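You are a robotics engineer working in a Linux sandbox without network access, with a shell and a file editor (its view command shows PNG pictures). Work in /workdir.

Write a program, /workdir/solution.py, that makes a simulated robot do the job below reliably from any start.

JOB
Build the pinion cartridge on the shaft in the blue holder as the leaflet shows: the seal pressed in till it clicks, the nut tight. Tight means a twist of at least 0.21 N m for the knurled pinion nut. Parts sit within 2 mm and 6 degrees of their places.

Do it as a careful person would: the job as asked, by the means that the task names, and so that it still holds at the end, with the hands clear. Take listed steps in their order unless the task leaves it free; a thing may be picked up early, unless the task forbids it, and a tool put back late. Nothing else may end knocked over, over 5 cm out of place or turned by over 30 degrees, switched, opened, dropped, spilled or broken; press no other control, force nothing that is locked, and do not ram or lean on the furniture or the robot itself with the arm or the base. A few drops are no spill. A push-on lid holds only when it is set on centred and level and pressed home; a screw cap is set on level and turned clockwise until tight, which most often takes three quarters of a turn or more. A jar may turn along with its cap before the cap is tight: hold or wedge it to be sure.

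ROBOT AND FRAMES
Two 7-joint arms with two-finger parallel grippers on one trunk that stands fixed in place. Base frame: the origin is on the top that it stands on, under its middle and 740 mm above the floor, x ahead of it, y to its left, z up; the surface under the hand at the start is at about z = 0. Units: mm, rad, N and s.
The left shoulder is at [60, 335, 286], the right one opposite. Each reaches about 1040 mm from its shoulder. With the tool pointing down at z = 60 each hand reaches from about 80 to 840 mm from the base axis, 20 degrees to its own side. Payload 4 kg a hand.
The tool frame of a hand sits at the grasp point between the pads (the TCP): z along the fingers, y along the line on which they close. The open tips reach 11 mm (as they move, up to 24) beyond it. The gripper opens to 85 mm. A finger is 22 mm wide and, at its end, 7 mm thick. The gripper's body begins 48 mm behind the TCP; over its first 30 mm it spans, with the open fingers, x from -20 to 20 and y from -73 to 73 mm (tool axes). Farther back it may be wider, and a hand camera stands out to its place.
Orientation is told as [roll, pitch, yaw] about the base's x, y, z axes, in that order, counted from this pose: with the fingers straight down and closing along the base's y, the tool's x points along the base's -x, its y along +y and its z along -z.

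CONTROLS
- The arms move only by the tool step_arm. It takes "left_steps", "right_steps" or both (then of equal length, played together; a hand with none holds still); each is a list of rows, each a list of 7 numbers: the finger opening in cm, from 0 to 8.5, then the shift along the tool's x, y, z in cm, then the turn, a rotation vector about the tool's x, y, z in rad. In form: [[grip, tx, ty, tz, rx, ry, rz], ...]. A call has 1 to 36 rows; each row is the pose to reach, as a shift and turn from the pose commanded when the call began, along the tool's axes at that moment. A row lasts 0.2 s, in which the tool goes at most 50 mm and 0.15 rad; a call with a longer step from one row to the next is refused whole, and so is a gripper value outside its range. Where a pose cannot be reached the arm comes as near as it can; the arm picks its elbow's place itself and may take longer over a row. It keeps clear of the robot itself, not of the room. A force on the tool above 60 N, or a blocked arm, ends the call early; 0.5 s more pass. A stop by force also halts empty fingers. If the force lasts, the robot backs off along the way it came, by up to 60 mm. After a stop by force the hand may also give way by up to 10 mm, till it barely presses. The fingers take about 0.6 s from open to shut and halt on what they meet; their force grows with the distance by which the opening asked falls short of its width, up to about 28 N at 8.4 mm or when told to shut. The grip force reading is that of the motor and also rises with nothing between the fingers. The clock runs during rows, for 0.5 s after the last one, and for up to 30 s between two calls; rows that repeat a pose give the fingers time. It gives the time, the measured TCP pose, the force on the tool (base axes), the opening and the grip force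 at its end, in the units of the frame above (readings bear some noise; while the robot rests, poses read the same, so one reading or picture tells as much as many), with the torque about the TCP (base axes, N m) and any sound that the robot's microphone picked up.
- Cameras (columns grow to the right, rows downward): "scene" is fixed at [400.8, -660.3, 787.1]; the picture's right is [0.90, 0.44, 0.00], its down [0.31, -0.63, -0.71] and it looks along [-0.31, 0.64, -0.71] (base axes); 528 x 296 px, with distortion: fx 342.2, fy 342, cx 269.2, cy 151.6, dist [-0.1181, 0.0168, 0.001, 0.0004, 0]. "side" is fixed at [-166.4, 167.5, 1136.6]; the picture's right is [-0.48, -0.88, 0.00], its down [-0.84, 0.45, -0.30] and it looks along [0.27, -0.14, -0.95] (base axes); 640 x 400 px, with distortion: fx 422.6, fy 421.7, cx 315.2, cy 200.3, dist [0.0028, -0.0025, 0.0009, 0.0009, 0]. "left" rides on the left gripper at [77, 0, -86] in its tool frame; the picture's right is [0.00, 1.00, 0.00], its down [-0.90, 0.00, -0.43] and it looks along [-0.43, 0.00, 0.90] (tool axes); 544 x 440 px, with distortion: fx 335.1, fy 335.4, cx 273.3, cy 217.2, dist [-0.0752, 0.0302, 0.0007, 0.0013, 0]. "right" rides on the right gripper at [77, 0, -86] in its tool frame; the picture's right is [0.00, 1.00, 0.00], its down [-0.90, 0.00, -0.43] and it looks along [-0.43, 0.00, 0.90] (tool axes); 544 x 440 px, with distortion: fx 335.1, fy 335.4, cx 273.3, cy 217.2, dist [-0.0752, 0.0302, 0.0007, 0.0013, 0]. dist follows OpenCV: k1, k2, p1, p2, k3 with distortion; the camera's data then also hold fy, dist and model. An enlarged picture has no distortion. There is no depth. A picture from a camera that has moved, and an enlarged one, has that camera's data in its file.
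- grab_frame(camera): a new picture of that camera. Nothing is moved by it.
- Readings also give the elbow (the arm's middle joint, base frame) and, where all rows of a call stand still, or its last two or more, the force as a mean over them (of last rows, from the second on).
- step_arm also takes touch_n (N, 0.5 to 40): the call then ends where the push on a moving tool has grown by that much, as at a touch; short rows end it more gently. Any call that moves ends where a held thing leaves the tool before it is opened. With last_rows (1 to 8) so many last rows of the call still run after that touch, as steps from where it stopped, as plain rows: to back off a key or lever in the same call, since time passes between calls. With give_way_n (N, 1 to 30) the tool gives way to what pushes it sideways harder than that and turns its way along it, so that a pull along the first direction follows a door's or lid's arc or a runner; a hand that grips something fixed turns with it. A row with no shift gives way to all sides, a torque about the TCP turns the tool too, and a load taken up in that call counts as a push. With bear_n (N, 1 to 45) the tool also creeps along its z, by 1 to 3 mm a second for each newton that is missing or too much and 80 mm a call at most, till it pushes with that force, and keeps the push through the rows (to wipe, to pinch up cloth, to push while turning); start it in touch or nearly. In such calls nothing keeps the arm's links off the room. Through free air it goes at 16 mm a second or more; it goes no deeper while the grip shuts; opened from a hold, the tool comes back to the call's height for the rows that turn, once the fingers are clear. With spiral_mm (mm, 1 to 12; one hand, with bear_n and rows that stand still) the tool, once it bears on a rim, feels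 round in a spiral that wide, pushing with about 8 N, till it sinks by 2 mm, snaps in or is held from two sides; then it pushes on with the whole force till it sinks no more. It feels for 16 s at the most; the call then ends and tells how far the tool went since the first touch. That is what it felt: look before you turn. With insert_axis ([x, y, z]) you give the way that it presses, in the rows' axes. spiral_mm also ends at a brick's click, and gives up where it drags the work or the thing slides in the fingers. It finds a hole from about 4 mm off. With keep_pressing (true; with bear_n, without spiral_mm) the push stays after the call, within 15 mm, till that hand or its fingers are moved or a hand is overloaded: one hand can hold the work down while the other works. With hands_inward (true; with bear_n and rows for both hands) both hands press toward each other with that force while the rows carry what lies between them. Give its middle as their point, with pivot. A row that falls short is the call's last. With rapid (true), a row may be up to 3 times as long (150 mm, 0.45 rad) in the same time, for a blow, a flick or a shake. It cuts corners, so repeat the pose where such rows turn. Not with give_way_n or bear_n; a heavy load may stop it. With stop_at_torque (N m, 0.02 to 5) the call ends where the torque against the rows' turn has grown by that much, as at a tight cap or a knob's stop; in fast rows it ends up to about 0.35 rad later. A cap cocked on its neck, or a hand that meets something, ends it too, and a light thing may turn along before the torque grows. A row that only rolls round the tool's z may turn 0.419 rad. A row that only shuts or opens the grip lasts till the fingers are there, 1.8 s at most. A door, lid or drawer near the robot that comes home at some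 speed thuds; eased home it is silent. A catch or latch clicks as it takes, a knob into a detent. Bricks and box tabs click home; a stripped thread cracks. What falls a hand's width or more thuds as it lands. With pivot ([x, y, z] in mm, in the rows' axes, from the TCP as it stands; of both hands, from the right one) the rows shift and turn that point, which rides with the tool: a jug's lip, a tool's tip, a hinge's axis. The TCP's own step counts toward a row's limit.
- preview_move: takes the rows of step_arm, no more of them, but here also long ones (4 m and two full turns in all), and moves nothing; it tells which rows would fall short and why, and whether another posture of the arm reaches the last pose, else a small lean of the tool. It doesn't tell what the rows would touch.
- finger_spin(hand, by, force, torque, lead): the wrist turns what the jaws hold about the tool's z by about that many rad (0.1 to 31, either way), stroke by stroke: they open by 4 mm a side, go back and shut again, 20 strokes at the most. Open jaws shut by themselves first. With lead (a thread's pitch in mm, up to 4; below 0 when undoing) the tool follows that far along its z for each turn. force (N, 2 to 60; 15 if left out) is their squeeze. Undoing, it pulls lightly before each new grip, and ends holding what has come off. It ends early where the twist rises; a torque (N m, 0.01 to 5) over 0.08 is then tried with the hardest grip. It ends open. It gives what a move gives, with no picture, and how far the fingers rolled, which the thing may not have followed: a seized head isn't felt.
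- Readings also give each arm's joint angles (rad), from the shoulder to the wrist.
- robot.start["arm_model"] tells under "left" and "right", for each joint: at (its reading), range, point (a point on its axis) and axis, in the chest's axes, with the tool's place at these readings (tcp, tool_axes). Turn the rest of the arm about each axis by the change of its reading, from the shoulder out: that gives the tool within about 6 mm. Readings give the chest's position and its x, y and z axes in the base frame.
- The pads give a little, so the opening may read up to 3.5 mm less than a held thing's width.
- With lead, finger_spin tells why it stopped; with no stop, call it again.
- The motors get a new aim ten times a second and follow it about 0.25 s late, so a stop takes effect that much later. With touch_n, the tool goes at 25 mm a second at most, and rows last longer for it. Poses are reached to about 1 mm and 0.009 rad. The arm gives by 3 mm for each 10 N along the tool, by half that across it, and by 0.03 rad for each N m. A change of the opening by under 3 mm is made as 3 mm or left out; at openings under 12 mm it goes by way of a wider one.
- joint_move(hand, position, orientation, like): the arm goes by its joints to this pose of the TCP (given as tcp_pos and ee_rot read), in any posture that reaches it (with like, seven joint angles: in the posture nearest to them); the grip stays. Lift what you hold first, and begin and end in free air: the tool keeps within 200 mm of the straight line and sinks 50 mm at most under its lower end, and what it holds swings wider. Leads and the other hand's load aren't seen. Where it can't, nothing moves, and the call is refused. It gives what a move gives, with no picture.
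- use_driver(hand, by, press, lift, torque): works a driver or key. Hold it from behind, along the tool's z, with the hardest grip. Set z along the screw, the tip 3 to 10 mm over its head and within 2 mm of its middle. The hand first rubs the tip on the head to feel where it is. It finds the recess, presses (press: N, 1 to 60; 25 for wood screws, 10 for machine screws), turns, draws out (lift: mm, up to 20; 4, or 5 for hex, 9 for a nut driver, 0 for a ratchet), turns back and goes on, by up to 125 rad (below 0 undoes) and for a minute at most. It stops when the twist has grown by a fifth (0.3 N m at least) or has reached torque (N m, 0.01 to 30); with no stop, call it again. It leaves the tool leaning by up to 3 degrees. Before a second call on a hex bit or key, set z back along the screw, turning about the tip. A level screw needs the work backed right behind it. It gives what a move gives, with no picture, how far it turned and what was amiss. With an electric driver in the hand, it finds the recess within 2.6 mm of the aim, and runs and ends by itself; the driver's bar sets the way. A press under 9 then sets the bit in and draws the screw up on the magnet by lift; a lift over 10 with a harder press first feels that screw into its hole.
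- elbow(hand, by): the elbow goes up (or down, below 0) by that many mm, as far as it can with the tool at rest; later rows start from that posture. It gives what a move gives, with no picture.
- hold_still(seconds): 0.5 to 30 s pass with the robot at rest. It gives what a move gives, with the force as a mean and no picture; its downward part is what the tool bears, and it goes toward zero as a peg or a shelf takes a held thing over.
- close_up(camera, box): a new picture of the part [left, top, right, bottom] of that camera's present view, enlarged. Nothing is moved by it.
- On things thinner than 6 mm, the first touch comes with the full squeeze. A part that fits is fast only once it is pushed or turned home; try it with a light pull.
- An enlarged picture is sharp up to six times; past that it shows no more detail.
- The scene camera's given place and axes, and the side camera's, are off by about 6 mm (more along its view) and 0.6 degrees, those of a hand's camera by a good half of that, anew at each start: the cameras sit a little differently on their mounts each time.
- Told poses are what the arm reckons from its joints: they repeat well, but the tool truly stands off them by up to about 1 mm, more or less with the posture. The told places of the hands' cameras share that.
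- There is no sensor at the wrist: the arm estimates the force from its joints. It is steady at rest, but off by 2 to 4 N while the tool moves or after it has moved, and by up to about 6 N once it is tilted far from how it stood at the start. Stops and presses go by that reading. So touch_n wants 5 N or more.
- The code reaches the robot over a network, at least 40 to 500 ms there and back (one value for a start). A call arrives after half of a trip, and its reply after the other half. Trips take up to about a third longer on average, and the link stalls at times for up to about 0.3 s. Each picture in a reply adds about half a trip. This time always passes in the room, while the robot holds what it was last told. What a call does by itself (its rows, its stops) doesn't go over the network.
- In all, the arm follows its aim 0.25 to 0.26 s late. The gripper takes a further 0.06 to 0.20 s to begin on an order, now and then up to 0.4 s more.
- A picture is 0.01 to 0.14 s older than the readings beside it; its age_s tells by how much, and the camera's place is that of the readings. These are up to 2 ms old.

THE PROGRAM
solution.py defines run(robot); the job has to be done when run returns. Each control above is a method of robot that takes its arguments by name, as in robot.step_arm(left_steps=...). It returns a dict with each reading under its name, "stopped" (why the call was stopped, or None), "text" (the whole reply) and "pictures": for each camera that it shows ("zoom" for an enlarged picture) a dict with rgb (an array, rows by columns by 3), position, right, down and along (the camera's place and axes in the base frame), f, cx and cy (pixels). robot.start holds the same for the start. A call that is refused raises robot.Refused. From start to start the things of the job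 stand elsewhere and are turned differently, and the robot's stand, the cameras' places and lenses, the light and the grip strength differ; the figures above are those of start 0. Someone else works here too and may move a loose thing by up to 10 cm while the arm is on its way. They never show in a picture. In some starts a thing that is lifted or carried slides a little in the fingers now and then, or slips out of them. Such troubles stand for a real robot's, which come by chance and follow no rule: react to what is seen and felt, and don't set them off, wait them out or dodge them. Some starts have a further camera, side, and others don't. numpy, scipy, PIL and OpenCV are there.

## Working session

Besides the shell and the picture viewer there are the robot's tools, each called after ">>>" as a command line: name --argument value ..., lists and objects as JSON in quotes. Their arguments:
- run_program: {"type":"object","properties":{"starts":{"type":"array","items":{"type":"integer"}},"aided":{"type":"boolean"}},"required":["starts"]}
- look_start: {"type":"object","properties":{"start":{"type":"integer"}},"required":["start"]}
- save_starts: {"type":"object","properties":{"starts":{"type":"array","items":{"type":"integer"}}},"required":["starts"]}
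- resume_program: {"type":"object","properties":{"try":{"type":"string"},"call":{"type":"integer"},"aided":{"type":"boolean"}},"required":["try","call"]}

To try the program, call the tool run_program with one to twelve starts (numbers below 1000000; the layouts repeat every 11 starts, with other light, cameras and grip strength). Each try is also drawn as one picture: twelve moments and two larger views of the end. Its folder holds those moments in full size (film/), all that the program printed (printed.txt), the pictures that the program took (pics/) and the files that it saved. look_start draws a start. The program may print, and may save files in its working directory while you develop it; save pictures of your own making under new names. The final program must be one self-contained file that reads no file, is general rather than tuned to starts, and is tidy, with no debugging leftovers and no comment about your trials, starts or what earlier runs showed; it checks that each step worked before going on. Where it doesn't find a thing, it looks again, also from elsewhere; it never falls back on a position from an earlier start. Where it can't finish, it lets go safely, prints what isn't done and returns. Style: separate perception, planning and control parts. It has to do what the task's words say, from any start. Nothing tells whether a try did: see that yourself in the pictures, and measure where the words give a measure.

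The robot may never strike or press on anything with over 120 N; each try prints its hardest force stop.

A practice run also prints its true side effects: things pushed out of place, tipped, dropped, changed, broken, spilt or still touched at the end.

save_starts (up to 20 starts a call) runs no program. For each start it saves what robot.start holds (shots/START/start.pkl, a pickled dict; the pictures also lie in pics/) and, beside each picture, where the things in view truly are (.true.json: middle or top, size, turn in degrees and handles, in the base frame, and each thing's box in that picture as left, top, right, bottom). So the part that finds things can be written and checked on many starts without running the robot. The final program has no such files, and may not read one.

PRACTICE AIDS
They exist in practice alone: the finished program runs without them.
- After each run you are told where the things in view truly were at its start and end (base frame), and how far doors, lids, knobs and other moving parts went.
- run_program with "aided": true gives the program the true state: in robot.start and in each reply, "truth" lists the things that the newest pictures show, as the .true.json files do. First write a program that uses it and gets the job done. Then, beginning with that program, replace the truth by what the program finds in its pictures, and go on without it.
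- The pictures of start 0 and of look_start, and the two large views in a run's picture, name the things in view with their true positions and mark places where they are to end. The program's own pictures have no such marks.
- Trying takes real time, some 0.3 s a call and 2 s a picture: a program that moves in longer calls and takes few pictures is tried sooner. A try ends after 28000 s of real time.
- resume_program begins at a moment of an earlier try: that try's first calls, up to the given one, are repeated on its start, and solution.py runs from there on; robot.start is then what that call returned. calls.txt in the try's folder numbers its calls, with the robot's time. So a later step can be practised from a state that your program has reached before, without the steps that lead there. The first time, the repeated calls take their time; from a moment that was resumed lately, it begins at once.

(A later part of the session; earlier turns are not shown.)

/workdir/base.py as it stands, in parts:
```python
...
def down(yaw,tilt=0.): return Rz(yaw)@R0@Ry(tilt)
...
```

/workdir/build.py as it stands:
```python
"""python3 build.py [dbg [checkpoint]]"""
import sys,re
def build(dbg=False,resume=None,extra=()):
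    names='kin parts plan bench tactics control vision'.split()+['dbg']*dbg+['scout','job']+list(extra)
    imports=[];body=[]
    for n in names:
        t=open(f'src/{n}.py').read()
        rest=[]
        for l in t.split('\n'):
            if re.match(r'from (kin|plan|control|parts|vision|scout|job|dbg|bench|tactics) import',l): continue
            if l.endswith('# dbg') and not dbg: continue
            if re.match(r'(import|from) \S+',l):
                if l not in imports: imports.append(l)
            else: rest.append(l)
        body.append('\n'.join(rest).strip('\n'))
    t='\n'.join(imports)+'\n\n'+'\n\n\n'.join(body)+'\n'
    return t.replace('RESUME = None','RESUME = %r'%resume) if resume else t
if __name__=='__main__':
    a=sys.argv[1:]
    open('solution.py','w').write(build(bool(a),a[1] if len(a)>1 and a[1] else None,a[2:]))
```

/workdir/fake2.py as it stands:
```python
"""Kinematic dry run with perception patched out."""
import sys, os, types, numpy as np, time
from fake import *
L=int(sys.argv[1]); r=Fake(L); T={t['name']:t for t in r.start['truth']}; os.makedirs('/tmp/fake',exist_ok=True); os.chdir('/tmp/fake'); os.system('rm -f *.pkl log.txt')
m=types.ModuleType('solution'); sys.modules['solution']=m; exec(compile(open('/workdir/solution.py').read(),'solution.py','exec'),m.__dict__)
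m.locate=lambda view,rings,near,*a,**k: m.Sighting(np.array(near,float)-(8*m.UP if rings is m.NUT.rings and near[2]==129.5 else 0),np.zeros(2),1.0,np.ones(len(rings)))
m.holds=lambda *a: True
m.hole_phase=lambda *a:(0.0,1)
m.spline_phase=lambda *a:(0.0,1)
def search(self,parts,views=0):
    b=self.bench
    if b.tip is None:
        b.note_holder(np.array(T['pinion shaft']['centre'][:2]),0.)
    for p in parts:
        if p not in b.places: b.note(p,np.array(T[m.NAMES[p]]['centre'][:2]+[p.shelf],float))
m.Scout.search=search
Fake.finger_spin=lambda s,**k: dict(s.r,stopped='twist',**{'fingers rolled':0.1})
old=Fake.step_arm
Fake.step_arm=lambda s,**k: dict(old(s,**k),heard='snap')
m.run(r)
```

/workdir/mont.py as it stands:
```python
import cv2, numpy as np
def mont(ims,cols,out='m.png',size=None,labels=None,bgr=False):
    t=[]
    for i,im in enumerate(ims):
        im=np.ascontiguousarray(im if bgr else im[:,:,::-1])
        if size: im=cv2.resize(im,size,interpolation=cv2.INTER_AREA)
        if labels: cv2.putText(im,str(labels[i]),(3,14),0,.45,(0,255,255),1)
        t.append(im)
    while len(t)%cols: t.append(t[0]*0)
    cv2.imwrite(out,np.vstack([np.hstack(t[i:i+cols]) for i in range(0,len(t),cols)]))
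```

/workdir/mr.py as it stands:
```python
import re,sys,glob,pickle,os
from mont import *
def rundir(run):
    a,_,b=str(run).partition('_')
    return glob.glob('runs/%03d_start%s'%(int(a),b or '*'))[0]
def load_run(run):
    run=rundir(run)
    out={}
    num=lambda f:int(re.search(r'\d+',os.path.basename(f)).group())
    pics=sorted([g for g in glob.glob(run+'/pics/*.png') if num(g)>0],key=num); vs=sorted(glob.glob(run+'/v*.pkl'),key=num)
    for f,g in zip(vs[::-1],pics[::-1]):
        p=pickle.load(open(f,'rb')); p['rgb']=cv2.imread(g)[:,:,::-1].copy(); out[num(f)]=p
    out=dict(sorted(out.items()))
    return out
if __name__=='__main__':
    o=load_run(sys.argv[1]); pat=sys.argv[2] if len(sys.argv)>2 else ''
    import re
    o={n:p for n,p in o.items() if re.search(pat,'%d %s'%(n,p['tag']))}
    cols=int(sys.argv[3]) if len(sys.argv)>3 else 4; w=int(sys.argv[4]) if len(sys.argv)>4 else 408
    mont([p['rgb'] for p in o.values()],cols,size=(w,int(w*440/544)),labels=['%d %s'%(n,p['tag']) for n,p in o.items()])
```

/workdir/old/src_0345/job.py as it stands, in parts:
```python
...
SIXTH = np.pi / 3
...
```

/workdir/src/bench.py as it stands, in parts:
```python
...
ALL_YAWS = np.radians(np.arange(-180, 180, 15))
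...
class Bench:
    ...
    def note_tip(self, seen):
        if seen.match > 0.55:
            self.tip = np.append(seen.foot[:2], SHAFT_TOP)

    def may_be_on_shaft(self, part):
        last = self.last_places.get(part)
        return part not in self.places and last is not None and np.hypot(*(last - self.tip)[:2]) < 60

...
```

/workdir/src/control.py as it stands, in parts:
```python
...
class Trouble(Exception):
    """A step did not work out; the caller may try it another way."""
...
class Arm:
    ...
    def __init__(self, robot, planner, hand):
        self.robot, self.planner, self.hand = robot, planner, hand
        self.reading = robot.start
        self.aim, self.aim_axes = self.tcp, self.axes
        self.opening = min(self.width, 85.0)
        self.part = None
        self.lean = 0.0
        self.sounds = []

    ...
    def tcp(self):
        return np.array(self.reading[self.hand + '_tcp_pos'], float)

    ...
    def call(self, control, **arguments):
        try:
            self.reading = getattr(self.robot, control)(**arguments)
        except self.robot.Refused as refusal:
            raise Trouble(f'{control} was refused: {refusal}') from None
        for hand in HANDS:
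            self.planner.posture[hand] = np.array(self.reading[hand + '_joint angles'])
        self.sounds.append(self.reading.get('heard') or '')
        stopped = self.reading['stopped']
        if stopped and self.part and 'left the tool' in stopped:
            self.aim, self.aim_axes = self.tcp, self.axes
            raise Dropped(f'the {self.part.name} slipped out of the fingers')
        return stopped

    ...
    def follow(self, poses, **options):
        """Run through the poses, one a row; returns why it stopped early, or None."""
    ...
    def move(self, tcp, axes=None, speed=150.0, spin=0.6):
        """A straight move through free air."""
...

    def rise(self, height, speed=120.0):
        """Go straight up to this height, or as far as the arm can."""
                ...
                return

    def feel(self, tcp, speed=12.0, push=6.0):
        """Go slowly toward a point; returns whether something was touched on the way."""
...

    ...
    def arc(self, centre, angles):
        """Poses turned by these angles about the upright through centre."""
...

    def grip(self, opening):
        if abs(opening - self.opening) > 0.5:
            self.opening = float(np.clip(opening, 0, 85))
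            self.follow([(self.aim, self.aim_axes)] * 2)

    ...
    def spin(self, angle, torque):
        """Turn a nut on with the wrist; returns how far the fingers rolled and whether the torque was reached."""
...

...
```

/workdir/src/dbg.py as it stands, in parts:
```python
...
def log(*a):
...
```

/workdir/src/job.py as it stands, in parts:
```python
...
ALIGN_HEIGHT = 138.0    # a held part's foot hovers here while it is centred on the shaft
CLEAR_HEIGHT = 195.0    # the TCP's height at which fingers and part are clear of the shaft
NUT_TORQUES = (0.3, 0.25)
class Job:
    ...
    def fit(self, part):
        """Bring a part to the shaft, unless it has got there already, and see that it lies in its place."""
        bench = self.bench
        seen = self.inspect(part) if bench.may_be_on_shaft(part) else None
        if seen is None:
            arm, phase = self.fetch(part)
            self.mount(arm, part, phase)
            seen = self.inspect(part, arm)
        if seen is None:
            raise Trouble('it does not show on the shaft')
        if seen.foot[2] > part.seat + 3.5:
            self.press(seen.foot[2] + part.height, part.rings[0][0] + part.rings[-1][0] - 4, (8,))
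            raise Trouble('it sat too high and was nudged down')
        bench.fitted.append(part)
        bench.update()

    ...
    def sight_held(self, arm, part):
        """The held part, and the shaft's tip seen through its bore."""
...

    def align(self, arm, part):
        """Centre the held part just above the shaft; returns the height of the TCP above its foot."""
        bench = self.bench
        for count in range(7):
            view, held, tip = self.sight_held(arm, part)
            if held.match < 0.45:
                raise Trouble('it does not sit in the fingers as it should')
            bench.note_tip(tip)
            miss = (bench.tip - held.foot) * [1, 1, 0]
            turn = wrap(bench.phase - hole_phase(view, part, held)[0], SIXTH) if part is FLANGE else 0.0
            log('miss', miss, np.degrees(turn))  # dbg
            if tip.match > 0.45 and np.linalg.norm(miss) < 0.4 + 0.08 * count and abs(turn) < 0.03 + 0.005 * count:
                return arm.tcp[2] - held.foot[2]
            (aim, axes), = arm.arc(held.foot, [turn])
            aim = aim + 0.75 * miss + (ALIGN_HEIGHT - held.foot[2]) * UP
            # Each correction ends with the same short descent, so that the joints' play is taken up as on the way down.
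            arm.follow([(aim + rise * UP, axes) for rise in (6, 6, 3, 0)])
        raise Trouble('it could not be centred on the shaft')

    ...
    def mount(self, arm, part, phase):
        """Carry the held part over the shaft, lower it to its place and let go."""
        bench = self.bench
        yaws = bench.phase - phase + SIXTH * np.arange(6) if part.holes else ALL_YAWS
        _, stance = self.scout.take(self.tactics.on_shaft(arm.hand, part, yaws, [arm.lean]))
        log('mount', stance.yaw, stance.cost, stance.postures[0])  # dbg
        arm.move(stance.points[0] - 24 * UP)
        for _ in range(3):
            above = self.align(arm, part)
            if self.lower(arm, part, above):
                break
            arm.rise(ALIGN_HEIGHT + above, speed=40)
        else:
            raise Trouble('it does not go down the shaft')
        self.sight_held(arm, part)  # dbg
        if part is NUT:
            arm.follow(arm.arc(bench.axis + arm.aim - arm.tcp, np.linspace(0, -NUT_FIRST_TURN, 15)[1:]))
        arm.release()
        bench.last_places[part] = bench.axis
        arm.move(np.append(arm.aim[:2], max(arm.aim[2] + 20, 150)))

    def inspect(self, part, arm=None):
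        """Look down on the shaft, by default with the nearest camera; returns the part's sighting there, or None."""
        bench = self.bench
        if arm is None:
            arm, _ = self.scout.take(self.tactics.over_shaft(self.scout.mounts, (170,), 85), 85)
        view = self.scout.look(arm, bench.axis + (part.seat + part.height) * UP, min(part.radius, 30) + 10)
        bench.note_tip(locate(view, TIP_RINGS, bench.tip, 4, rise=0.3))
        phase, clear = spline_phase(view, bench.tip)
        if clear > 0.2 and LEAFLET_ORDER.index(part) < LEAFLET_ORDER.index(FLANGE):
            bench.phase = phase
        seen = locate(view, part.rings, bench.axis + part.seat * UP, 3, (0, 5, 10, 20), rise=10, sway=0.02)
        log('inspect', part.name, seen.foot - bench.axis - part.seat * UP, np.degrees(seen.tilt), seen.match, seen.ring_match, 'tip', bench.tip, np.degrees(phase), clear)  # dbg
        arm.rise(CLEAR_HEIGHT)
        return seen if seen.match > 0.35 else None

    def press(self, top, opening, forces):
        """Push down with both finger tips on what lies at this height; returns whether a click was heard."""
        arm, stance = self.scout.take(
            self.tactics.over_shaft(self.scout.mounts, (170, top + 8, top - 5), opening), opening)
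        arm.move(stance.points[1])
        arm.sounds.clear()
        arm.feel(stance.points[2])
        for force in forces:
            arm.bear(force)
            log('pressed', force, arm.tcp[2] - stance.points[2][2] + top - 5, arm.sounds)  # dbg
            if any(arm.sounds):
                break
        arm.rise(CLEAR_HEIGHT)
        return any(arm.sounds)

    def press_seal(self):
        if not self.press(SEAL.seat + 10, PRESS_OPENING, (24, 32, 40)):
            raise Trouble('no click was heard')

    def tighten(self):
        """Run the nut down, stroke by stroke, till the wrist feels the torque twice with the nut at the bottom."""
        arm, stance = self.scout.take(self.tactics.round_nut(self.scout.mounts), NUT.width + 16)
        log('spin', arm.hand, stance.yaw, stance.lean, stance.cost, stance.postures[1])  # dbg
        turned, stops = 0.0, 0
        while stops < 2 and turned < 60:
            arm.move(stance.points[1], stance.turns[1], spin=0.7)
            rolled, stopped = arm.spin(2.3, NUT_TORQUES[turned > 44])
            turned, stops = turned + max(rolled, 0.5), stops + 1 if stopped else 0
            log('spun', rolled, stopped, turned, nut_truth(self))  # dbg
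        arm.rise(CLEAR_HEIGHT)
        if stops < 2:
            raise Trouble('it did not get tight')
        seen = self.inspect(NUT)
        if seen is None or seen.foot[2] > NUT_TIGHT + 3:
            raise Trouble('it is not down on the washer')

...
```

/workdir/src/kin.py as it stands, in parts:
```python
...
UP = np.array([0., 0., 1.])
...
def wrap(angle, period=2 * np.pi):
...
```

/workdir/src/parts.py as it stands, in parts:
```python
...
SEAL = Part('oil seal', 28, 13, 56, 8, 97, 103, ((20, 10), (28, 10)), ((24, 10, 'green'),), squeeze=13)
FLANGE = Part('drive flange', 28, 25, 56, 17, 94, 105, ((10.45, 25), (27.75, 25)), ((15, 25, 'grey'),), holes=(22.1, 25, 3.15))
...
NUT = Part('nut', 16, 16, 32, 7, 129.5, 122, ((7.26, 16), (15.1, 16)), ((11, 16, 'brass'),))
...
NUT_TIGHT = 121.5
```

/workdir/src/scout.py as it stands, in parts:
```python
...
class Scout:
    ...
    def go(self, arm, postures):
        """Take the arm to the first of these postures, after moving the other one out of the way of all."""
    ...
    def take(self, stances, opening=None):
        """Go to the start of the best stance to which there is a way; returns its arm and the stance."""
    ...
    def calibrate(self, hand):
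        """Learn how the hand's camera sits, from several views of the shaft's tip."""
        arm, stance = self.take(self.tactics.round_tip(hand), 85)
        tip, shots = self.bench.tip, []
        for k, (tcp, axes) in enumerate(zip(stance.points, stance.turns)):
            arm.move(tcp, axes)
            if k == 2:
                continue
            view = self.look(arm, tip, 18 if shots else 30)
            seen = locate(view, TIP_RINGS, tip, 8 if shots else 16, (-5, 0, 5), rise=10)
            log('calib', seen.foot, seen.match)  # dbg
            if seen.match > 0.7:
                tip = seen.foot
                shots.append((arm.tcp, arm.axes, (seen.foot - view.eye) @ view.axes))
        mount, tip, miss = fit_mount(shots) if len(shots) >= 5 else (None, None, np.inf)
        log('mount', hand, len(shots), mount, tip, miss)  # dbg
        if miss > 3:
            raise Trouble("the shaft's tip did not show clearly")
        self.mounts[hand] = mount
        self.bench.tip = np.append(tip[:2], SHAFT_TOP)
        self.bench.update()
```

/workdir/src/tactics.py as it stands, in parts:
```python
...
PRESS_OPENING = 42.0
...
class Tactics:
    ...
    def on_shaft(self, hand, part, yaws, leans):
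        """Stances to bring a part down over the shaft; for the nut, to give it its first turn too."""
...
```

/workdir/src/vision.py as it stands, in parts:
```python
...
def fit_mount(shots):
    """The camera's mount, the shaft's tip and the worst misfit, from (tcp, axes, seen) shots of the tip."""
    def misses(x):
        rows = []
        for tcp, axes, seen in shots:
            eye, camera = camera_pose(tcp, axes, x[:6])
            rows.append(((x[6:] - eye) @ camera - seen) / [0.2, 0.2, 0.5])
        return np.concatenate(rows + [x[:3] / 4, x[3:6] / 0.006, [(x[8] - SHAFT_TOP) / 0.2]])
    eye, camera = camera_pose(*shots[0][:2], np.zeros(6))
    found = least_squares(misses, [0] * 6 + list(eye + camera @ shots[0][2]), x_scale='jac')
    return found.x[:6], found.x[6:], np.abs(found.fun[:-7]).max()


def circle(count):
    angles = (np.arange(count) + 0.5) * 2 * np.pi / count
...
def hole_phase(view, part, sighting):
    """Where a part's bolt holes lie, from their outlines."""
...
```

View /workdir/runs/027_start110/film.png

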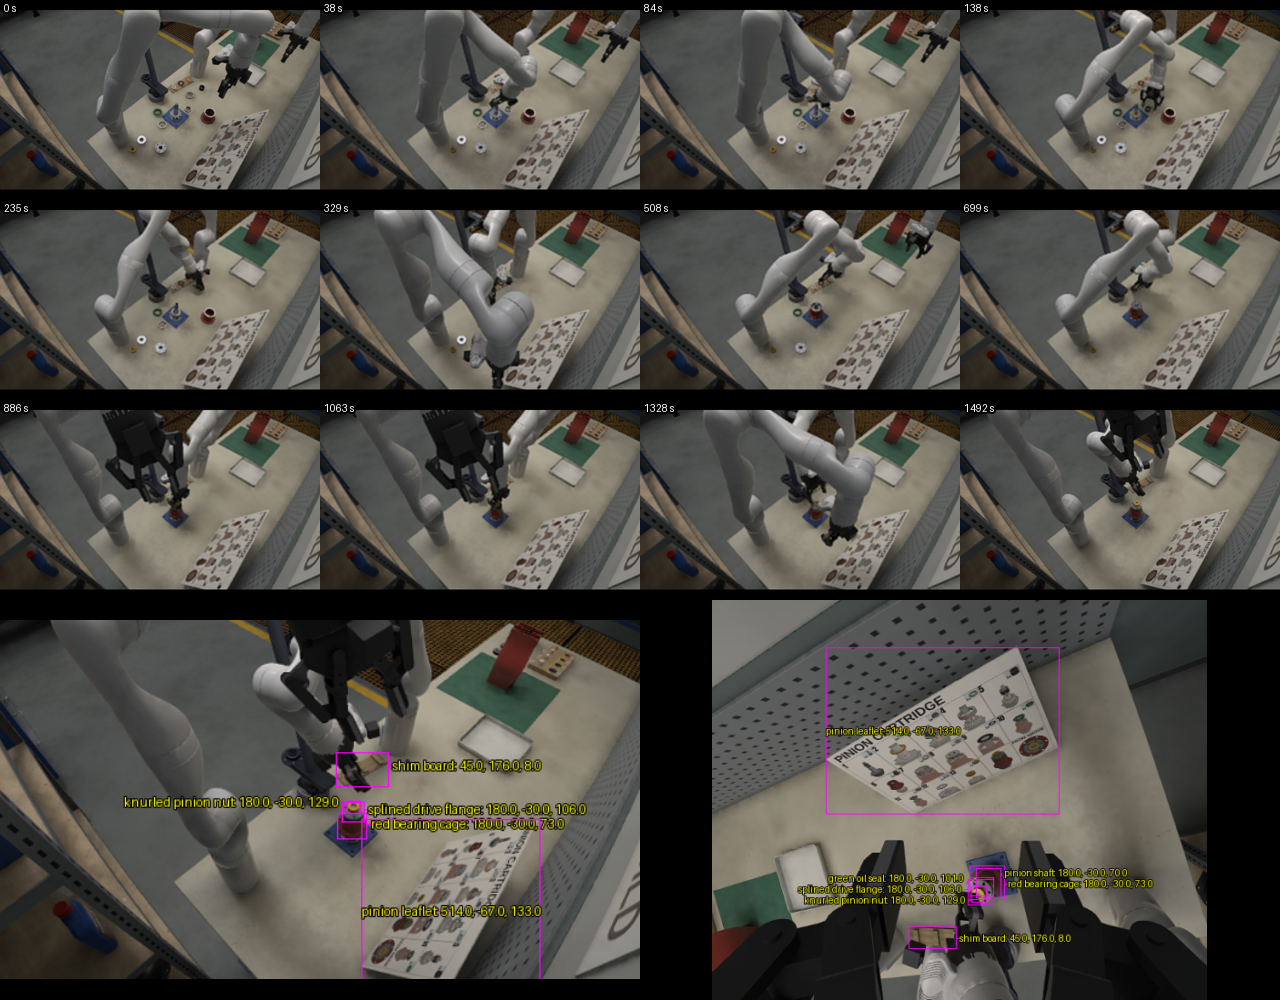

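```bash
cd /workdir && for d in runs/026_start111 runs/026_start113 runs/026_start116 runs/026_start118 runs/027_start110; do echo $d; ls -lt --time-style=full-iso $d | awk '{print $7,$9}' | sed -n '2p;$p'; done; ls -l --time-style=full-iso solution.py runs/027_start110/ck_* runs/027_start110/solution.py| awk '{print $7,$9}'; head -5 runs/027_start110/calls.txt; ls runs/027_start110/pics | wc -l; python3 mr.py 27 'inspect' 6 272
```

```text
runs/026_start111
03:43:23.440810317 film
00:00:00.000000000 film.png
runs/026_start113
03:43:24.172810284 film
00:00:00.000000000 film.png
runs/026_start116
03:43:11.976810832 film
00:00:00.000000000 film.png
runs/026_start118
03:43:02.884811240 film
00:00:00.000000000 film.png
runs/027_start110
04:39:35.240658893 film
00:00:00.000000000 film.png
03:54:50.476779463 runs/027_start110/ck_1.pk
04:08:30.924742618 runs/027_start110/ck_10.pk
04:09:00.408741294 runs/027_start110/ck_11.pk
04:10:26.076737446 runs/027_start110/ck_12.pk
04:11:17.577851939 runs/027_start110/ck_13.pk
04:12:38.392731504 runs/027_start110/ck_14.pk
03:56:22.044775351 runs/027_start110/ck_2.pk
03:57:58.178995742 runs/027_start110/ck_3.pk
03:58:56.323675929 runs/027_start110/ck_4.pk
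04:00:09.238282323 runs/027_start110/ck_5.pk
04:01:38.824761125 runs/027_start110/ck_6.pk
04:03:59.388754812 runs/027_start110/ck_7.pk
04:05:12.896751511 runs/027_start110/ck_8.pk
04:07:16.596745956 runs/027_start110/ck_9.pk
03:54:04.592599598 runs/027_start110/solution.py
03:52:40.364785306 solution.py
1 1.8 s joint_move
2 3.3 s hold_still
3 3.7 s grab_frame
4 6.2 s close_up
5 7.7 s close_up
300
```

View /workdir/m.png

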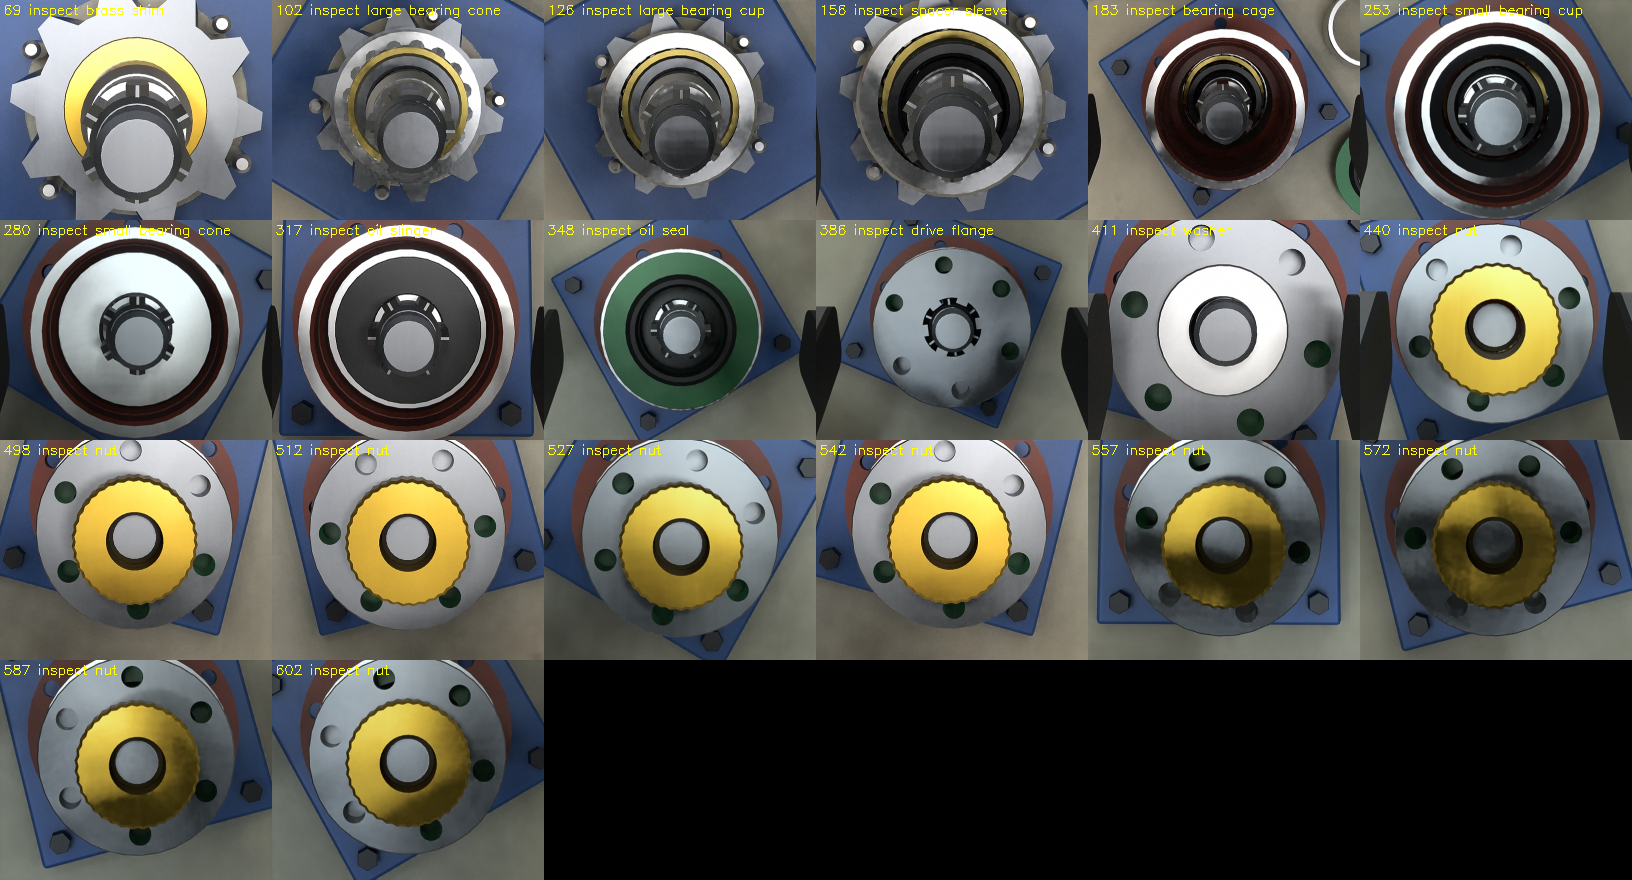

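```bash
cd /workdir && python3 - <<'E'
p='src/vision.py'; t=open(p).read()
t=t.replace('''    """The camera's mount, the shaft's tip and the worst misfit, from (tcp, axes, seen) shots of the tip."""''','''    """The camera's mount, the shaft's tip and how many shots agree, from (tcp, axes, seen) shots of the tip."""''')
t=t.replace('''x_scale='jac')
    return found.x[:6], found.x[6:], np.abs(found.fun[:-7]).max()''','''x_scale='jac')
    worst = np.abs(found.fun[:-7]).reshape(-1, 3).max(1)
    if worst.max() > 2.5 and len(shots) > 3:
        return fit_mount([shot for shot, miss in zip(shots, worst) if miss < worst.max()])
    return found.x[:6], found.x[6:], len(shots)''')
open(p,'w').write(t)
p='src/scout.py'; t=open(p).read()
t=t.replace('''        mount, tip, miss = fit_mount(shots) if len(shots) >= 5 else (None, None, np.inf)
        log('mount', hand, len(shots), mount, tip, miss)  # dbg
        if miss > 3:''','''        mount, tip, agreeing = fit_mount(shots) if shots else (None, None, 0)
        log('calibrated', hand, len(shots), mount, tip, agreeing)  # dbg
        if agreeing < 5:''')
open(p,'w').write(t)
p='src/job.py'; t=open(p).read()
a=t.index('    def align('); b=t.index('        self.sight_held(arm, part)  # dbg')
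t=t[:a]+'''    def align(self, arm, part, height, tolerance):
        """Centre the held part on the shaft with its foot at this height; returns the TCP's height above the foot."""
        bench = self.bench
        for count in range(7):
            view, held, tip = self.sight_held(arm, part)
            if held.match < 0.45:
                raise Trouble('it does not sit in the fingers as it should')
            bench.note_tip(tip)
            miss = (bench.tip - held.foot) * [1, 1, 0]
            turn = wrap(bench.phase - hole_phase(view, part, held)[0], SIXTH) if part is FLANGE else 0.0
            log('miss', miss, np.degrees(turn))  # dbg
            if tip.match > 0.45 and max(np.linalg.norm(miss), 13 * abs(turn)) < tolerance + 0.08 * count:
                return arm.tcp[2] - held.foot[2]
            (aim, axes), = arm.arc(held.foot, [turn])
            aim = aim + 0.75 * miss + (height - held.foot[2]) * UP
            # Each correction ends with the same short descent, so that the joints' play is taken up as on the way down.
            arm.follow([(aim + rise * UP, axes) for rise in (6, 6, 3, 0)])
        raise Trouble('it could not be centred on the shaft')

    def lower(self, arm, part):
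        """Feel the held part down the shaft; where it catches, centre it anew there and ease it past."""
        lowest = max(part.seat - 2, part.ledge + 5.5 - part.hold)
        above = self.align(arm, part, ALIGN_HEIGHT, 0.4)
        for count in range(6):
            for stir in (0, 0.6, 1.2)[:count + 1]:
                if stir:
                    arm.stir(self.bench.axis, stir)
                arm.feel(np.append(arm.aim[:2], lowest + above))
                caught = arm.tcp[2] - above
                log('down', caught, 'wanted', lowest, arm.force)  # dbg
                if caught < max(lowest, part.seat) + 2.5:
                    return
            height = caught + 2.5 if caught > 110 else ALIGN_HEIGHT
            arm.rise(height + above, speed=40)
            above = self.align(arm, part, height, 0.2)
        raise Trouble('it does not go down the shaft')

    def mount(self, arm, part, phase):
        """Carry the held part over the shaft, lower it to its place and let go."""
        bench = self.bench
        yaws = bench.phase - phase + SIXTH * np.arange(6) if part.holes else ALL_YAWS
        _, stance = self.scout.take(self.tactics.on_shaft(arm.hand, part, yaws, [arm.lean]))
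        log('mount', stance.yaw, stance.cost, stance.postures[0])  # dbg
        arm.move(stance.points[0] - 24 * UP)
        self.lower(arm, part)
'''+t[b:]
t=t.replace('''        seen = self.inspect(part) if bench.may_be_on_shaft(part) else None''','''        seen = self.inspect(part, part.seat) if bench.may_be_on_shaft(part) else None''')
t=t.replace("seen = self.inspect(part, arm)","seen = self.inspect(part, part.seat, arm)").replace("def inspect(self, part, arm=None):","def inspect(self, part, seat, arm=None):")
t=t.replace("bench.axis + (part.seat + part.height) * UP, min(part.radius, 30) + 10)","bench.axis + (seat + part.height) * UP, min(part.radius, 30) + 10)")
t=t.replace("bench.axis + part.seat * UP, 3, (0, 5, 10, 20)","bench.axis + seat * UP, 3, (0, 5, 10, 20)").replace("seen.foot - bench.axis - part.seat * UP","seen.foot - bench.axis - seat * UP")
t=t.replace("seen = self.inspect(NUT)","seen = self.inspect(NUT, NUT_TIGHT)")
t=t.replace("rolled, stopped = arm.spin(2.3, NUT_TORQUES[turned > 44])","rolled, stopped = arm.spin(2.3 if stance.lean else 7.0, NUT_TORQUES[turned > 44])")
t=t.replace('''            if any(arm.sounds):
                break
        arm.rise(CLEAR_HEIGHT)
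        return any(arm.sounds)
''','''            if 'snap' in arm.sounds:
                break
        arm.rise(CLEAR_HEIGHT)
''').replace("        arm.sounds.clear()\n","")
t=t.replace('''what lies at this height; returns whether a click was heard."""''','''what lies at this height, harder and harder till it clicks."""''')
t=t.replace('''        if not self.press(SEAL.seat + 10, PRESS_OPENING, (24, 32, 40)):
''','''        self.press(SEAL.seat + 10, PRESS_OPENING, (24, 32, 40))
        if not any('snap' in arm.sounds for arm in self.arms.values()):
''')
open(p,'w').write(t)
p='src/control.py'; t=open(p).read()
t=t.replace("self.sounds = []","self.sounds = ''").replace("self.sounds.append(self.reading.get('heard') or '')","self.sounds += self.reading.get('heard') or ''")
t=t.replace('''    def grip(self''','''    def stir(self, centre, size):
        """Circle by up to size mm and rock about the upright through centre, ending where it began."""
        angles = np.linspace(0, 2 * np.pi, 17)[1:]
        shifts = size * np.sin(angles / 2)[:, None] * np.stack([np.cos(2 * angles), np.sin(2 * angles), 0 * angles], 1)
        poses = self.arc(centre, 0.13 * size * np.sin(angles))
        self.follow([(tcp + shift, axes) for (tcp, axes), shift in zip(poses, shifts)])

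    def grip(self''')
open(p,'w').write(t)
E
python3 build.py dbg && sed -i 's/^m.locate=.*/m.locate=lambda view,rings,near,*a,**k: m.Sighting(np.array(near,float),np.zeros(2),1.0,np.ones(len(rings)))/' fake2.py && python3 fake2.py 0
```

```text
The cartridge is built.
```

>>> run_program --starts '[111,112,113,114,115,116]' --aided true

```text
start 111: the program ran to its end; ended at 351 s after 203 calls; force stops 0; side effects: none; picture: runs/028_start111/film.png
truly, at the start (base frame, mm): brass depth shim middle [33.0, -110.0, 16.0], turned -75.0 degrees; large bearing cone middle [146.0, -348.0, 8.0], turned -88.0 degrees; large bearing cup middle [232.0, -185.0, 7.0], turned -84.0 degrees; black spacer sleeve middle [232.0, -91.0, 11.0], turned -122.0 degrees; red bearing cage middle [251.0, -283.0, 30.0], turned -67.0 degrees; small bearing cup middle [211.0, -522.0, 6.0], turned -83.0 degrees; small bearing cone middle [124.0, -670.0, 8.0], turned -90.0 degrees; black oil slinger middle [49.0, -170.0, 16.0], turned -75.0 degrees; splined drive flange middle [266.0, -608.0, 13.0], turned -117.0 degrees; pinion washer middle [64.0, -226.0, 17.0], turned -75.0 degrees; green oil seal middle [57.0, -519.0, 6.0], turned -118.0 degrees; knurled pinion nut middle [4.0, -652.0, 8.0], turned -91.0 degrees; pinion leaflet middle [506.0, -463.0, 133.0], turned -83.0 degrees; pinion shaft middle [180.0, -430.0, 70.0], turned -90.0 degrees; white tray middle [305.0, 185.0, 13.0], turned -90.0 degrees
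truly, at the end (base frame, mm): brass depth shim middle [180.0, -429.0, 39.0], turned -14.0 degrees; large bearing cone middle [146.0, -348.0, 8.0], turned -88.0 degrees; large bearing cup middle [232.0, -185.0, 7.0], turned -84.0 degrees; black spacer sleeve middle [232.0, -91.0, 11.0], turned -122.0 degrees; red bearing cage middle [251.0, -283.0, 30.0], turned -67.0 degrees; small bearing cup middle [211.0, -522.0, 6.0], turned -83.0 degrees; small bearing cone middle [124.0, -670.0, 8.0], turned -90.0 degrees; black oil slinger middle [48.0, -171.0, 16.0], turned -75.0 degrees; splined drive flange middle [266.0, -608.0, 13.0], turned -117.0 degrees; pinion washer middle [64.0, -227.0, 17.0], turned -75.0 degrees; green oil seal middle [57.0, -519.0, 6.0], turned -118.0 degrees; knurled pinion nut middle [4.0, -652.0, 8.0], turned -91.0 degrees; pinion shaft middle [180.0, -429.0, 70.0], turned -94.0 degrees; pinion leaflet middle [506.0, -463.0, 133.0], turned -83.0 degrees
Trying to fit the brass shim: it does not go down the shaft.
Trying to fit the large bearing cone: no arm can get there.
Trying to fit the large bearing cone: no arm can get there.
Trying to fit the large bearing cone: no arm can get there.
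Trying to fit the large bearing cone: no arm can get there.
Trying to fit the large bearing cone: no arm can get there.
Trying to fit the large bearing cone: no arm can get there.
Trying to fit the large bearing cone: no arm can get there.
Trying to fit the large bearing cone: no arm can get there.
Not done: fit the large bearing cone, fit the large bearing cup, fit the spacer sleeve, fit the bearing cage, fit the small bearing cup, fit the small bearing cone, fit the oil slinger, fit the oil seal, press the seal in, fit the drive flange, fit the washer, fit the nut, tighten the nut.

start 112: the program ran to its end; ended at 237 s after 193 calls; force stops 0; side effects: none; picture: runs/028_start112/film.png
truly, at the start (base frame, mm): brass depth shim middle [223.0, -292.0, 16.0], turned 81.0 degrees; large bearing cone middle [250.0, -22.0, 8.0], turned 69.0 degrees; large bearing cup middle [138.0, -144.0, 7.0], turned 74.0 degrees; black spacer sleeve middle [52.0, -219.0, 11.0], turned 116.0 degrees; red bearing cage middle [-5.0, -131.0, 30.0], turned 99.0 degrees; small bearing cup middle [113.0, 74.0, 6.0], turned 93.0 degrees; small bearing cone middle [163.0, 234.0, 8.0], turned 112.0 degrees; black oil slinger middle [233.0, -230.0, 16.0], turned 81.0 degrees; splined drive flange middle [-16.0, 129.0, 13.0], turned 100.0 degrees; pinion washer middle [241.0, -173.0, 17.0], turned 81.0 degrees; green oil seal middle [222.0, 143.0, 6.0], turned 98.0 degrees; knurled pinion nut middle [315.0, 121.0, 8.0], turned 66.0 degrees
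truly, at the end (base frame, mm): brass depth shim middle [120.0, -20.0, 39.0], turned 42.0 degrees; large bearing cone middle [223.0, 59.0, 8.0], turned 54.0 degrees; large bearing cup middle [138.0, -144.0, 7.0], turned 74.0 degrees; black spacer sleeve middle [52.0, -219.0, 11.0], turned 116.0 degrees; red bearing cage middle [-5.0, -131.0, 30.0], turned 99.0 degrees; small bearing cup middle [113.0, 74.0, 6.0], turned 93.0 degrees; small bearing cone middle [163.0, 234.0, 8.0], turned 112.0 degrees; black oil slinger middle [233.0, -230.0, 16.0], turned 81.0 degrees; splined drive flange middle [-16.0, 129.0, 13.0], turned 100.0 degrees; pinion washer middle [241.0, -173.0, 17.0], turned 81.0 degrees; green oil seal middle [222.0, 143.0, 6.0], turned 98.0 degrees; knurled pinion nut middle [315.0, 121.0, 8.0], turned 66.0 degrees; pinion shaft middle [120.0, -20.0, 70.0], turned 90.0 degrees; shim board middle [233.0, -230.0, 8.0], turned 81.0 degrees
Trying to fit the large bearing cone: the large bearing cone slipped out of the fingers.
Trying to fit the large bearing cone: the large bearing cone slipped out of the fingers.
Trying to fit the large bearing cone: the large bearing cone slipped out of the fingers.
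Trying to fit the large bearing cone: it is no longer where it was.
Trying to fit the large bearing cone: the large bearing cone slipped out of the fingers.
Trying to fit the large bearing cone: the large bearing cone slipped out of the fingers.
Trying to fit the large bearing cone: the large bearing cone slipped out of the fingers.
Trying to fit the large bearing cone: the large bearing cone slipped out of the fingers.
Not done: fit the large bearing cone, fit the large bearing cup, fit the spacer sleeve, fit the bearing cage, fit the small bearing cup, fit the small bearing cone, fit the oil slinger, fit the oil seal, press the seal in, fit the drive flange, fit the washer, fit the nut, tighten the nut.

start 113: the program ran to its end; ended at 979 s after 448 calls; force stops 0; side effects: none; picture: runs/028_start113/film.png
truly, at the start (base frame, mm): brass depth shim middle [315.0, -193.0, 16.0], turned 83.0 degrees; large bearing cone middle [323.0, 5.0, 8.0], turned 78.0 degrees; large bearing cup middle [90.0, -76.0, 7.0], turned 118.0 degrees; black spacer sleeve middle [147.0, -293.0, 11.0], turned 117.0 degrees; red bearing cage middle [101.0, -188.0, 30.0], turned 96.0 degrees; small bearing cup middle [202.0, 110.0, 6.0], turned 106.0 degrees; small bearing cone middle [124.0, 195.0, 8.0], turned 96.0 degrees; black oil slinger middle [323.0, -131.0, 16.0], turned 83.0 degrees; splined drive flange middle [9.0, 193.0, 13.0], turned 113.0 degrees; pinion washer middle [330.0, -74.0, 17.0], turned 83.0 degrees; green oil seal middle [285.0, 208.0, 6.0], turned 95.0 degrees; knurled pinion nut middle [283.0, 274.0, 8.0], turned 104.0 degrees; shim board middle [323.0, -131.0, 8.0], turned 83.0 degrees; pinion shaft middle [170.0, 30.0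, 70.0], turned 90.0 degrees
truly, at the end (base frame, mm): brass depth shim middle [170.0, 30.0, 39.0], turned 70.0 degrees; large bearing cone middle [170.0, 30.0, 47.0], turned 76.0 degrees; large bearing cup middle [170.0, 30.0, 49.0], turned 110.0 degrees; black spacer sleeve middle [170.0, 30.0, 66.0], turned 69.0 degrees; red bearing cage middle [170.0, 30.0, 74.0], turned 82.0 degrees; small bearing cup middle [170.0, 30.0, 83.0], turned 130.0 degrees; small bearing cone middle [170.0, 30.0, 85.0], turned 81.0 degrees; black oil slinger middle [170.0, 30.0, 93.0], turned 82.0 degrees; splined drive flange middle [170.0, 30.0, 106.0], turned 81.0 degrees; pinion washer middle [170.0, 30.0, 120.0], turned 81.0 degrees; green oil seal middle [170.0, 30.0, 101.0], turned 177.0 degrees; knurled pinion nut middle [170.0, 30.0, 129.0], turned -142.0 degrees; pinion shaft middle [170.0, 30.0, 70.0], turned 85.0 degrees; shim board middle [323.0, -131.0, 8.0], turned 83.0 degrees; pinion leaflet middle [-159.0, -25.0, 133.0], turned 89.0 degrees
Trying to fit the large bearing cone: it is no longer where it was.
Trying to fit the oil seal: no arm can get there.
Trying to fit the oil seal: no arm can get there.
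The cartridge is built.

start 114: the program ran to its end; ended at 1033 s after 445 calls; force stops 0; side effects: none; picture: runs/028_start114/film.png
truly, at the start (base frame, mm): brass depth shim middle [57.0, -105.0, 16.0], turned -88.0 degrees; large bearing cone middle [140.0, -233.0, 8.0], turned -102.0 degrees; large bearing cup middle [246.0, -100.0, 7.0], turned -108.0 degrees; black spacer sleeve middle [271.0, 12.0, 11.0], turned -52.0 degrees; red bearing cage middle [242.0, -213.0, 30.0], turned -89.0 degrees; small bearing cup middle [246.0, -426.0, 6.0], turned -59.0 degrees; small bearing cone middle [140.0, -547.0, 8.0], turned -82.0 degrees; black oil slinger middle [59.0, -167.0, 16.0], turned -88.0 degrees; splined drive flange middle [228.0, -523.0, 13.0], turned -82.0 degrees; pinion washer middle [61.0, -225.0, 17.0], turned -88.0 degrees; green oil seal middle [62.0, -436.0, 6.0], turned -59.0 degrees; knurled pinion nut middle [11.0, -598.0, 8.0], turned -126.0 degrees; pinion leaflet middle [458.0, -408.0, 133.0], turned -77.0 degrees; pinion shaft middle [180.0, -330.0, 70.0], turned -90.0 degrees
truly, at the end (base frame, mm): brass depth shim middle [180.0, -330.0, 39.0], turned -70.0 degrees; large bearing cone middle [180.0, -330.0, 47.0], turned -143.0 degrees; large bearing cup middle [180.0, -331.0, 49.0], turned -105.0 degrees; black spacer sleeve middle [180.0, -330.0, 66.0], turned -65.0 degrees; red bearing cage middle [180.0, -331.0, 74.0], turned -98.0 degrees; small bearing cup middle [180.0, -330.0, 83.0], turned -79.0 degrees; small bearing cone middle [180.0, -330.0, 85.0], turned -113.0 degrees; black oil slinger middle [180.0, -330.0, 93.0], turned -70.0 degrees; splined drive flange middle [180.0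, -330.0, 106.0], turned -160.0 degrees; pinion washer middle [180.0, -331.0, 120.0], turned -72.0 degrees; green oil seal middle [180.0, -331.0, 101.0], turned 12.0 degrees; knurled pinion nut middle [180.0, -330.0, 129.0], turned 81.0 degrees; pinion shaft middle [180.0, -330.0, 70.0], turned -96.0 degrees; shim board middle [59.0, -167.0, 8.0], turned -88.0 degrees; pinion leaflet middle [458.0, -408.0, 133.0], turned -77.0 degrees
Trying to fit the large bearing cone: the large bearing cone slipped out of the fingers.
The cartridge is built.

start 115: the program ran to its end; ended at 860 s after 427 calls; force stops 0; side effects: none; picture: runs/028_start115/film.png
truly, at the start (base frame, mm): brass depth shim middle [246.0, -166.0, 16.0], turned 101.0 degrees; large bearing cone middle [261.0, 38.0, 8.0], turned 51.0 degrees; large bearing cup middle [21.0, -220.0, 7.0], turned 99.0 degrees; black spacer sleeve middle [185.0, -234.0, 11.0], turned 84.0 degrees; red bearing cage middle [-6.0, -107.0, 30.0], turned 86.0 degrees; small bearing cup middle [164.0, 153.0, 6.0], turned 103.0 degrees; small bearing cone middle [170.0, 279.0, 8.0], turned 115.0 degrees; black oil slinger middle [234.0, -106.0, 16.0], turned 101.0 degrees; splined drive flange middle [47.0, 208.0, 13.0], turned 121.0 degrees; pinion washer middle [224.0, -49.0, 17.0], turned 101.0 degrees; green oil seal middle [270.0, 138.0, 6.0], turned 110.0 degrees; knurled pinion nut middle [263.0, 318.0, 8.0], turned 83.0 degrees; shim board middle [234.0, -106.0, 8.0], turned 101.0 degrees; pinion shaft middle [120.0, 30.0, 70.0], turned 90.0 degrees
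truly, at the end (base frame, mm): brass depth shim middle [120.0, 30.0, 39.0], turned 86.0 degrees; large bearing cone middle [120.0, 30.0, 47.0], turned 18.0 degrees; large bearing cup middle [120.0, 30.0, 49.0], turned 86.0 degrees; black spacer sleeve middle [120.0, 30.0, 66.0], turned 51.0 degrees; red bearing cage middle [120.0, 31.0, 74.0], turned 125.0 degrees; small bearing cup middle [120.0, 30.0, 83.0], turned 123.0 degrees; small bearing cone middle [120.0, 30.0, 85.0], turned 142.0 degrees; black oil slinger middle [120.0, 30.0, 93.0], turned 66.0 degrees; splined drive flange middle [120.0, 30.0, 106.0], turned 141.0 degrees; pinion washer middle [120.0, 31.0, 120.0], turned 92.0 degrees; green oil seal middle [120.0, 31.0, 101.0], turned 124.0 degrees; knurled pinion nut middle [120.0, 30.0, 129.0], turned -69.0 degrees; pinion shaft middle [120.0, 30.0, 70.0], turned 85.0 degrees; shim board middle [234.0, -106.0, 8.0], turned 101.0 degrees; pinion leaflet middle [-216.0, -23.0, 133.0], turned 92.0 degrees
Trying to fit the small bearing cup: it sat too high and was nudged down.
The cartridge is built.

start 116: the program ran to its end; ended at 359 s after 244 calls; force stops 0; side effects: none; picture: runs/028_start116/film.png
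truly, at the start (base frame, mm): brass depth shim middle [274.0, -258.0, 16.0], turned 82.0 degrees; large bearing cone middle [175.0, -83.0, 8.0], turned 83.0 degrees; large bearing cup middle [193.0, -181.0, 7.0], turned 99.0 degrees; black spacer sleeve middle [12.0, -257.0, 11.0], turned 80.0 degrees; red bearing cage middle [58.0, -151.0, 30.0], turned 73.0 degrees; small bearing cup middle [236.0, 33.0, 6.0], turned 104.0 degrees; small bearing cone middle [165.0, 270.0, 8.0], turned 104.0 degrees; black oil slinger middle [283.0, -196.0, 16.0], turned 82.0 degrees; splined drive flange middle [75.0, 185.0, 13.0], turned 90.0 degrees; pinion washer middle [291.0, -139.0, 17.0], turned 82.0 degrees; green oil seal middle [188.0, 194.0, 6.0], turned 86.0 degrees; knurled pinion nut middle [152.0, 333.0, 8.0], turned 86.0 degrees; shim board middle [283.0, -196.0, 8.0], turned 82.0 degrees
truly, at the end (base frame, mm): brass depth shim middle [120.0, 31.0, 39.0], turned 55.0 degrees; large bearing cone middle [78.0, -77.0, 8.0], turned -117.0 degrees; large bearing cup middle [120.0, 30.0, 45.0], turned 78.0 degrees; black spacer sleeve middle [120.0, 30.0, 50.0], turned 29.0 degrees; red bearing cage middle [58.0, -151.0, 30.0], turned 73.0 degrees; small bearing cup middle [236.0, 33.0, 6.0], turned 104.0 degrees; small bearing cone middle [165.0, 270.0, 8.0], turned 104.0 degrees; black oil slinger middle [283.0, -196.0, 16.0], turned 82.0 degrees; splined drive flange middle [75.0, 185.0, 13.0], turned 90.0 degrees; pinion washer middle [291.0, -139.0, 17.0], turned 82.0 degrees; green oil seal middle [188.0, 194.0, 6.0], turned 86.0 degrees; knurled pinion nut middle [152.0, 333.0, 8.0], turned 86.0 degrees; pinion shaft middle [120.0, 30.0, 70.0], turned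 90.0 degrees; pinion leaflet middle [-209.0, -33.0, 133.0], turned 96.0 degrees; shim board middle [283.0, -196.0, 8.0], turned 82.0 degrees
Trying to fit the large bearing cone: the large bearing cone slipped out of the fingers.
Trying to fit the large bearing cone: the large bearing cone slipped out of the fingers.
Trying to fit the large bearing cone: the large bearing cone slipped out of the fingers.
Trying to fit the spacer sleeve: no arm can get there.
Trying to fit the spacer sleeve: no arm can get there.
Trying to fit the spacer sleeve: no arm can get there.
Trying to fit the spacer sleeve: no arm can get there.
Trying to fit the spacer sleeve: no arm can get there.
Trying to fit the spacer sleeve: no arm can get there.
Trying to fit the spacer sleeve: no arm can get there.
Trying to fit the spacer sleeve: no arm can get there.
Not done: fit the spacer sleeve, fit the bearing cage, fit the small bearing cup, fit the small bearing cone, fit the oil slinger, fit the oil seal, press the seal in, fit the drive flange, fit the washer, fit the nut, tighten the nut.
```

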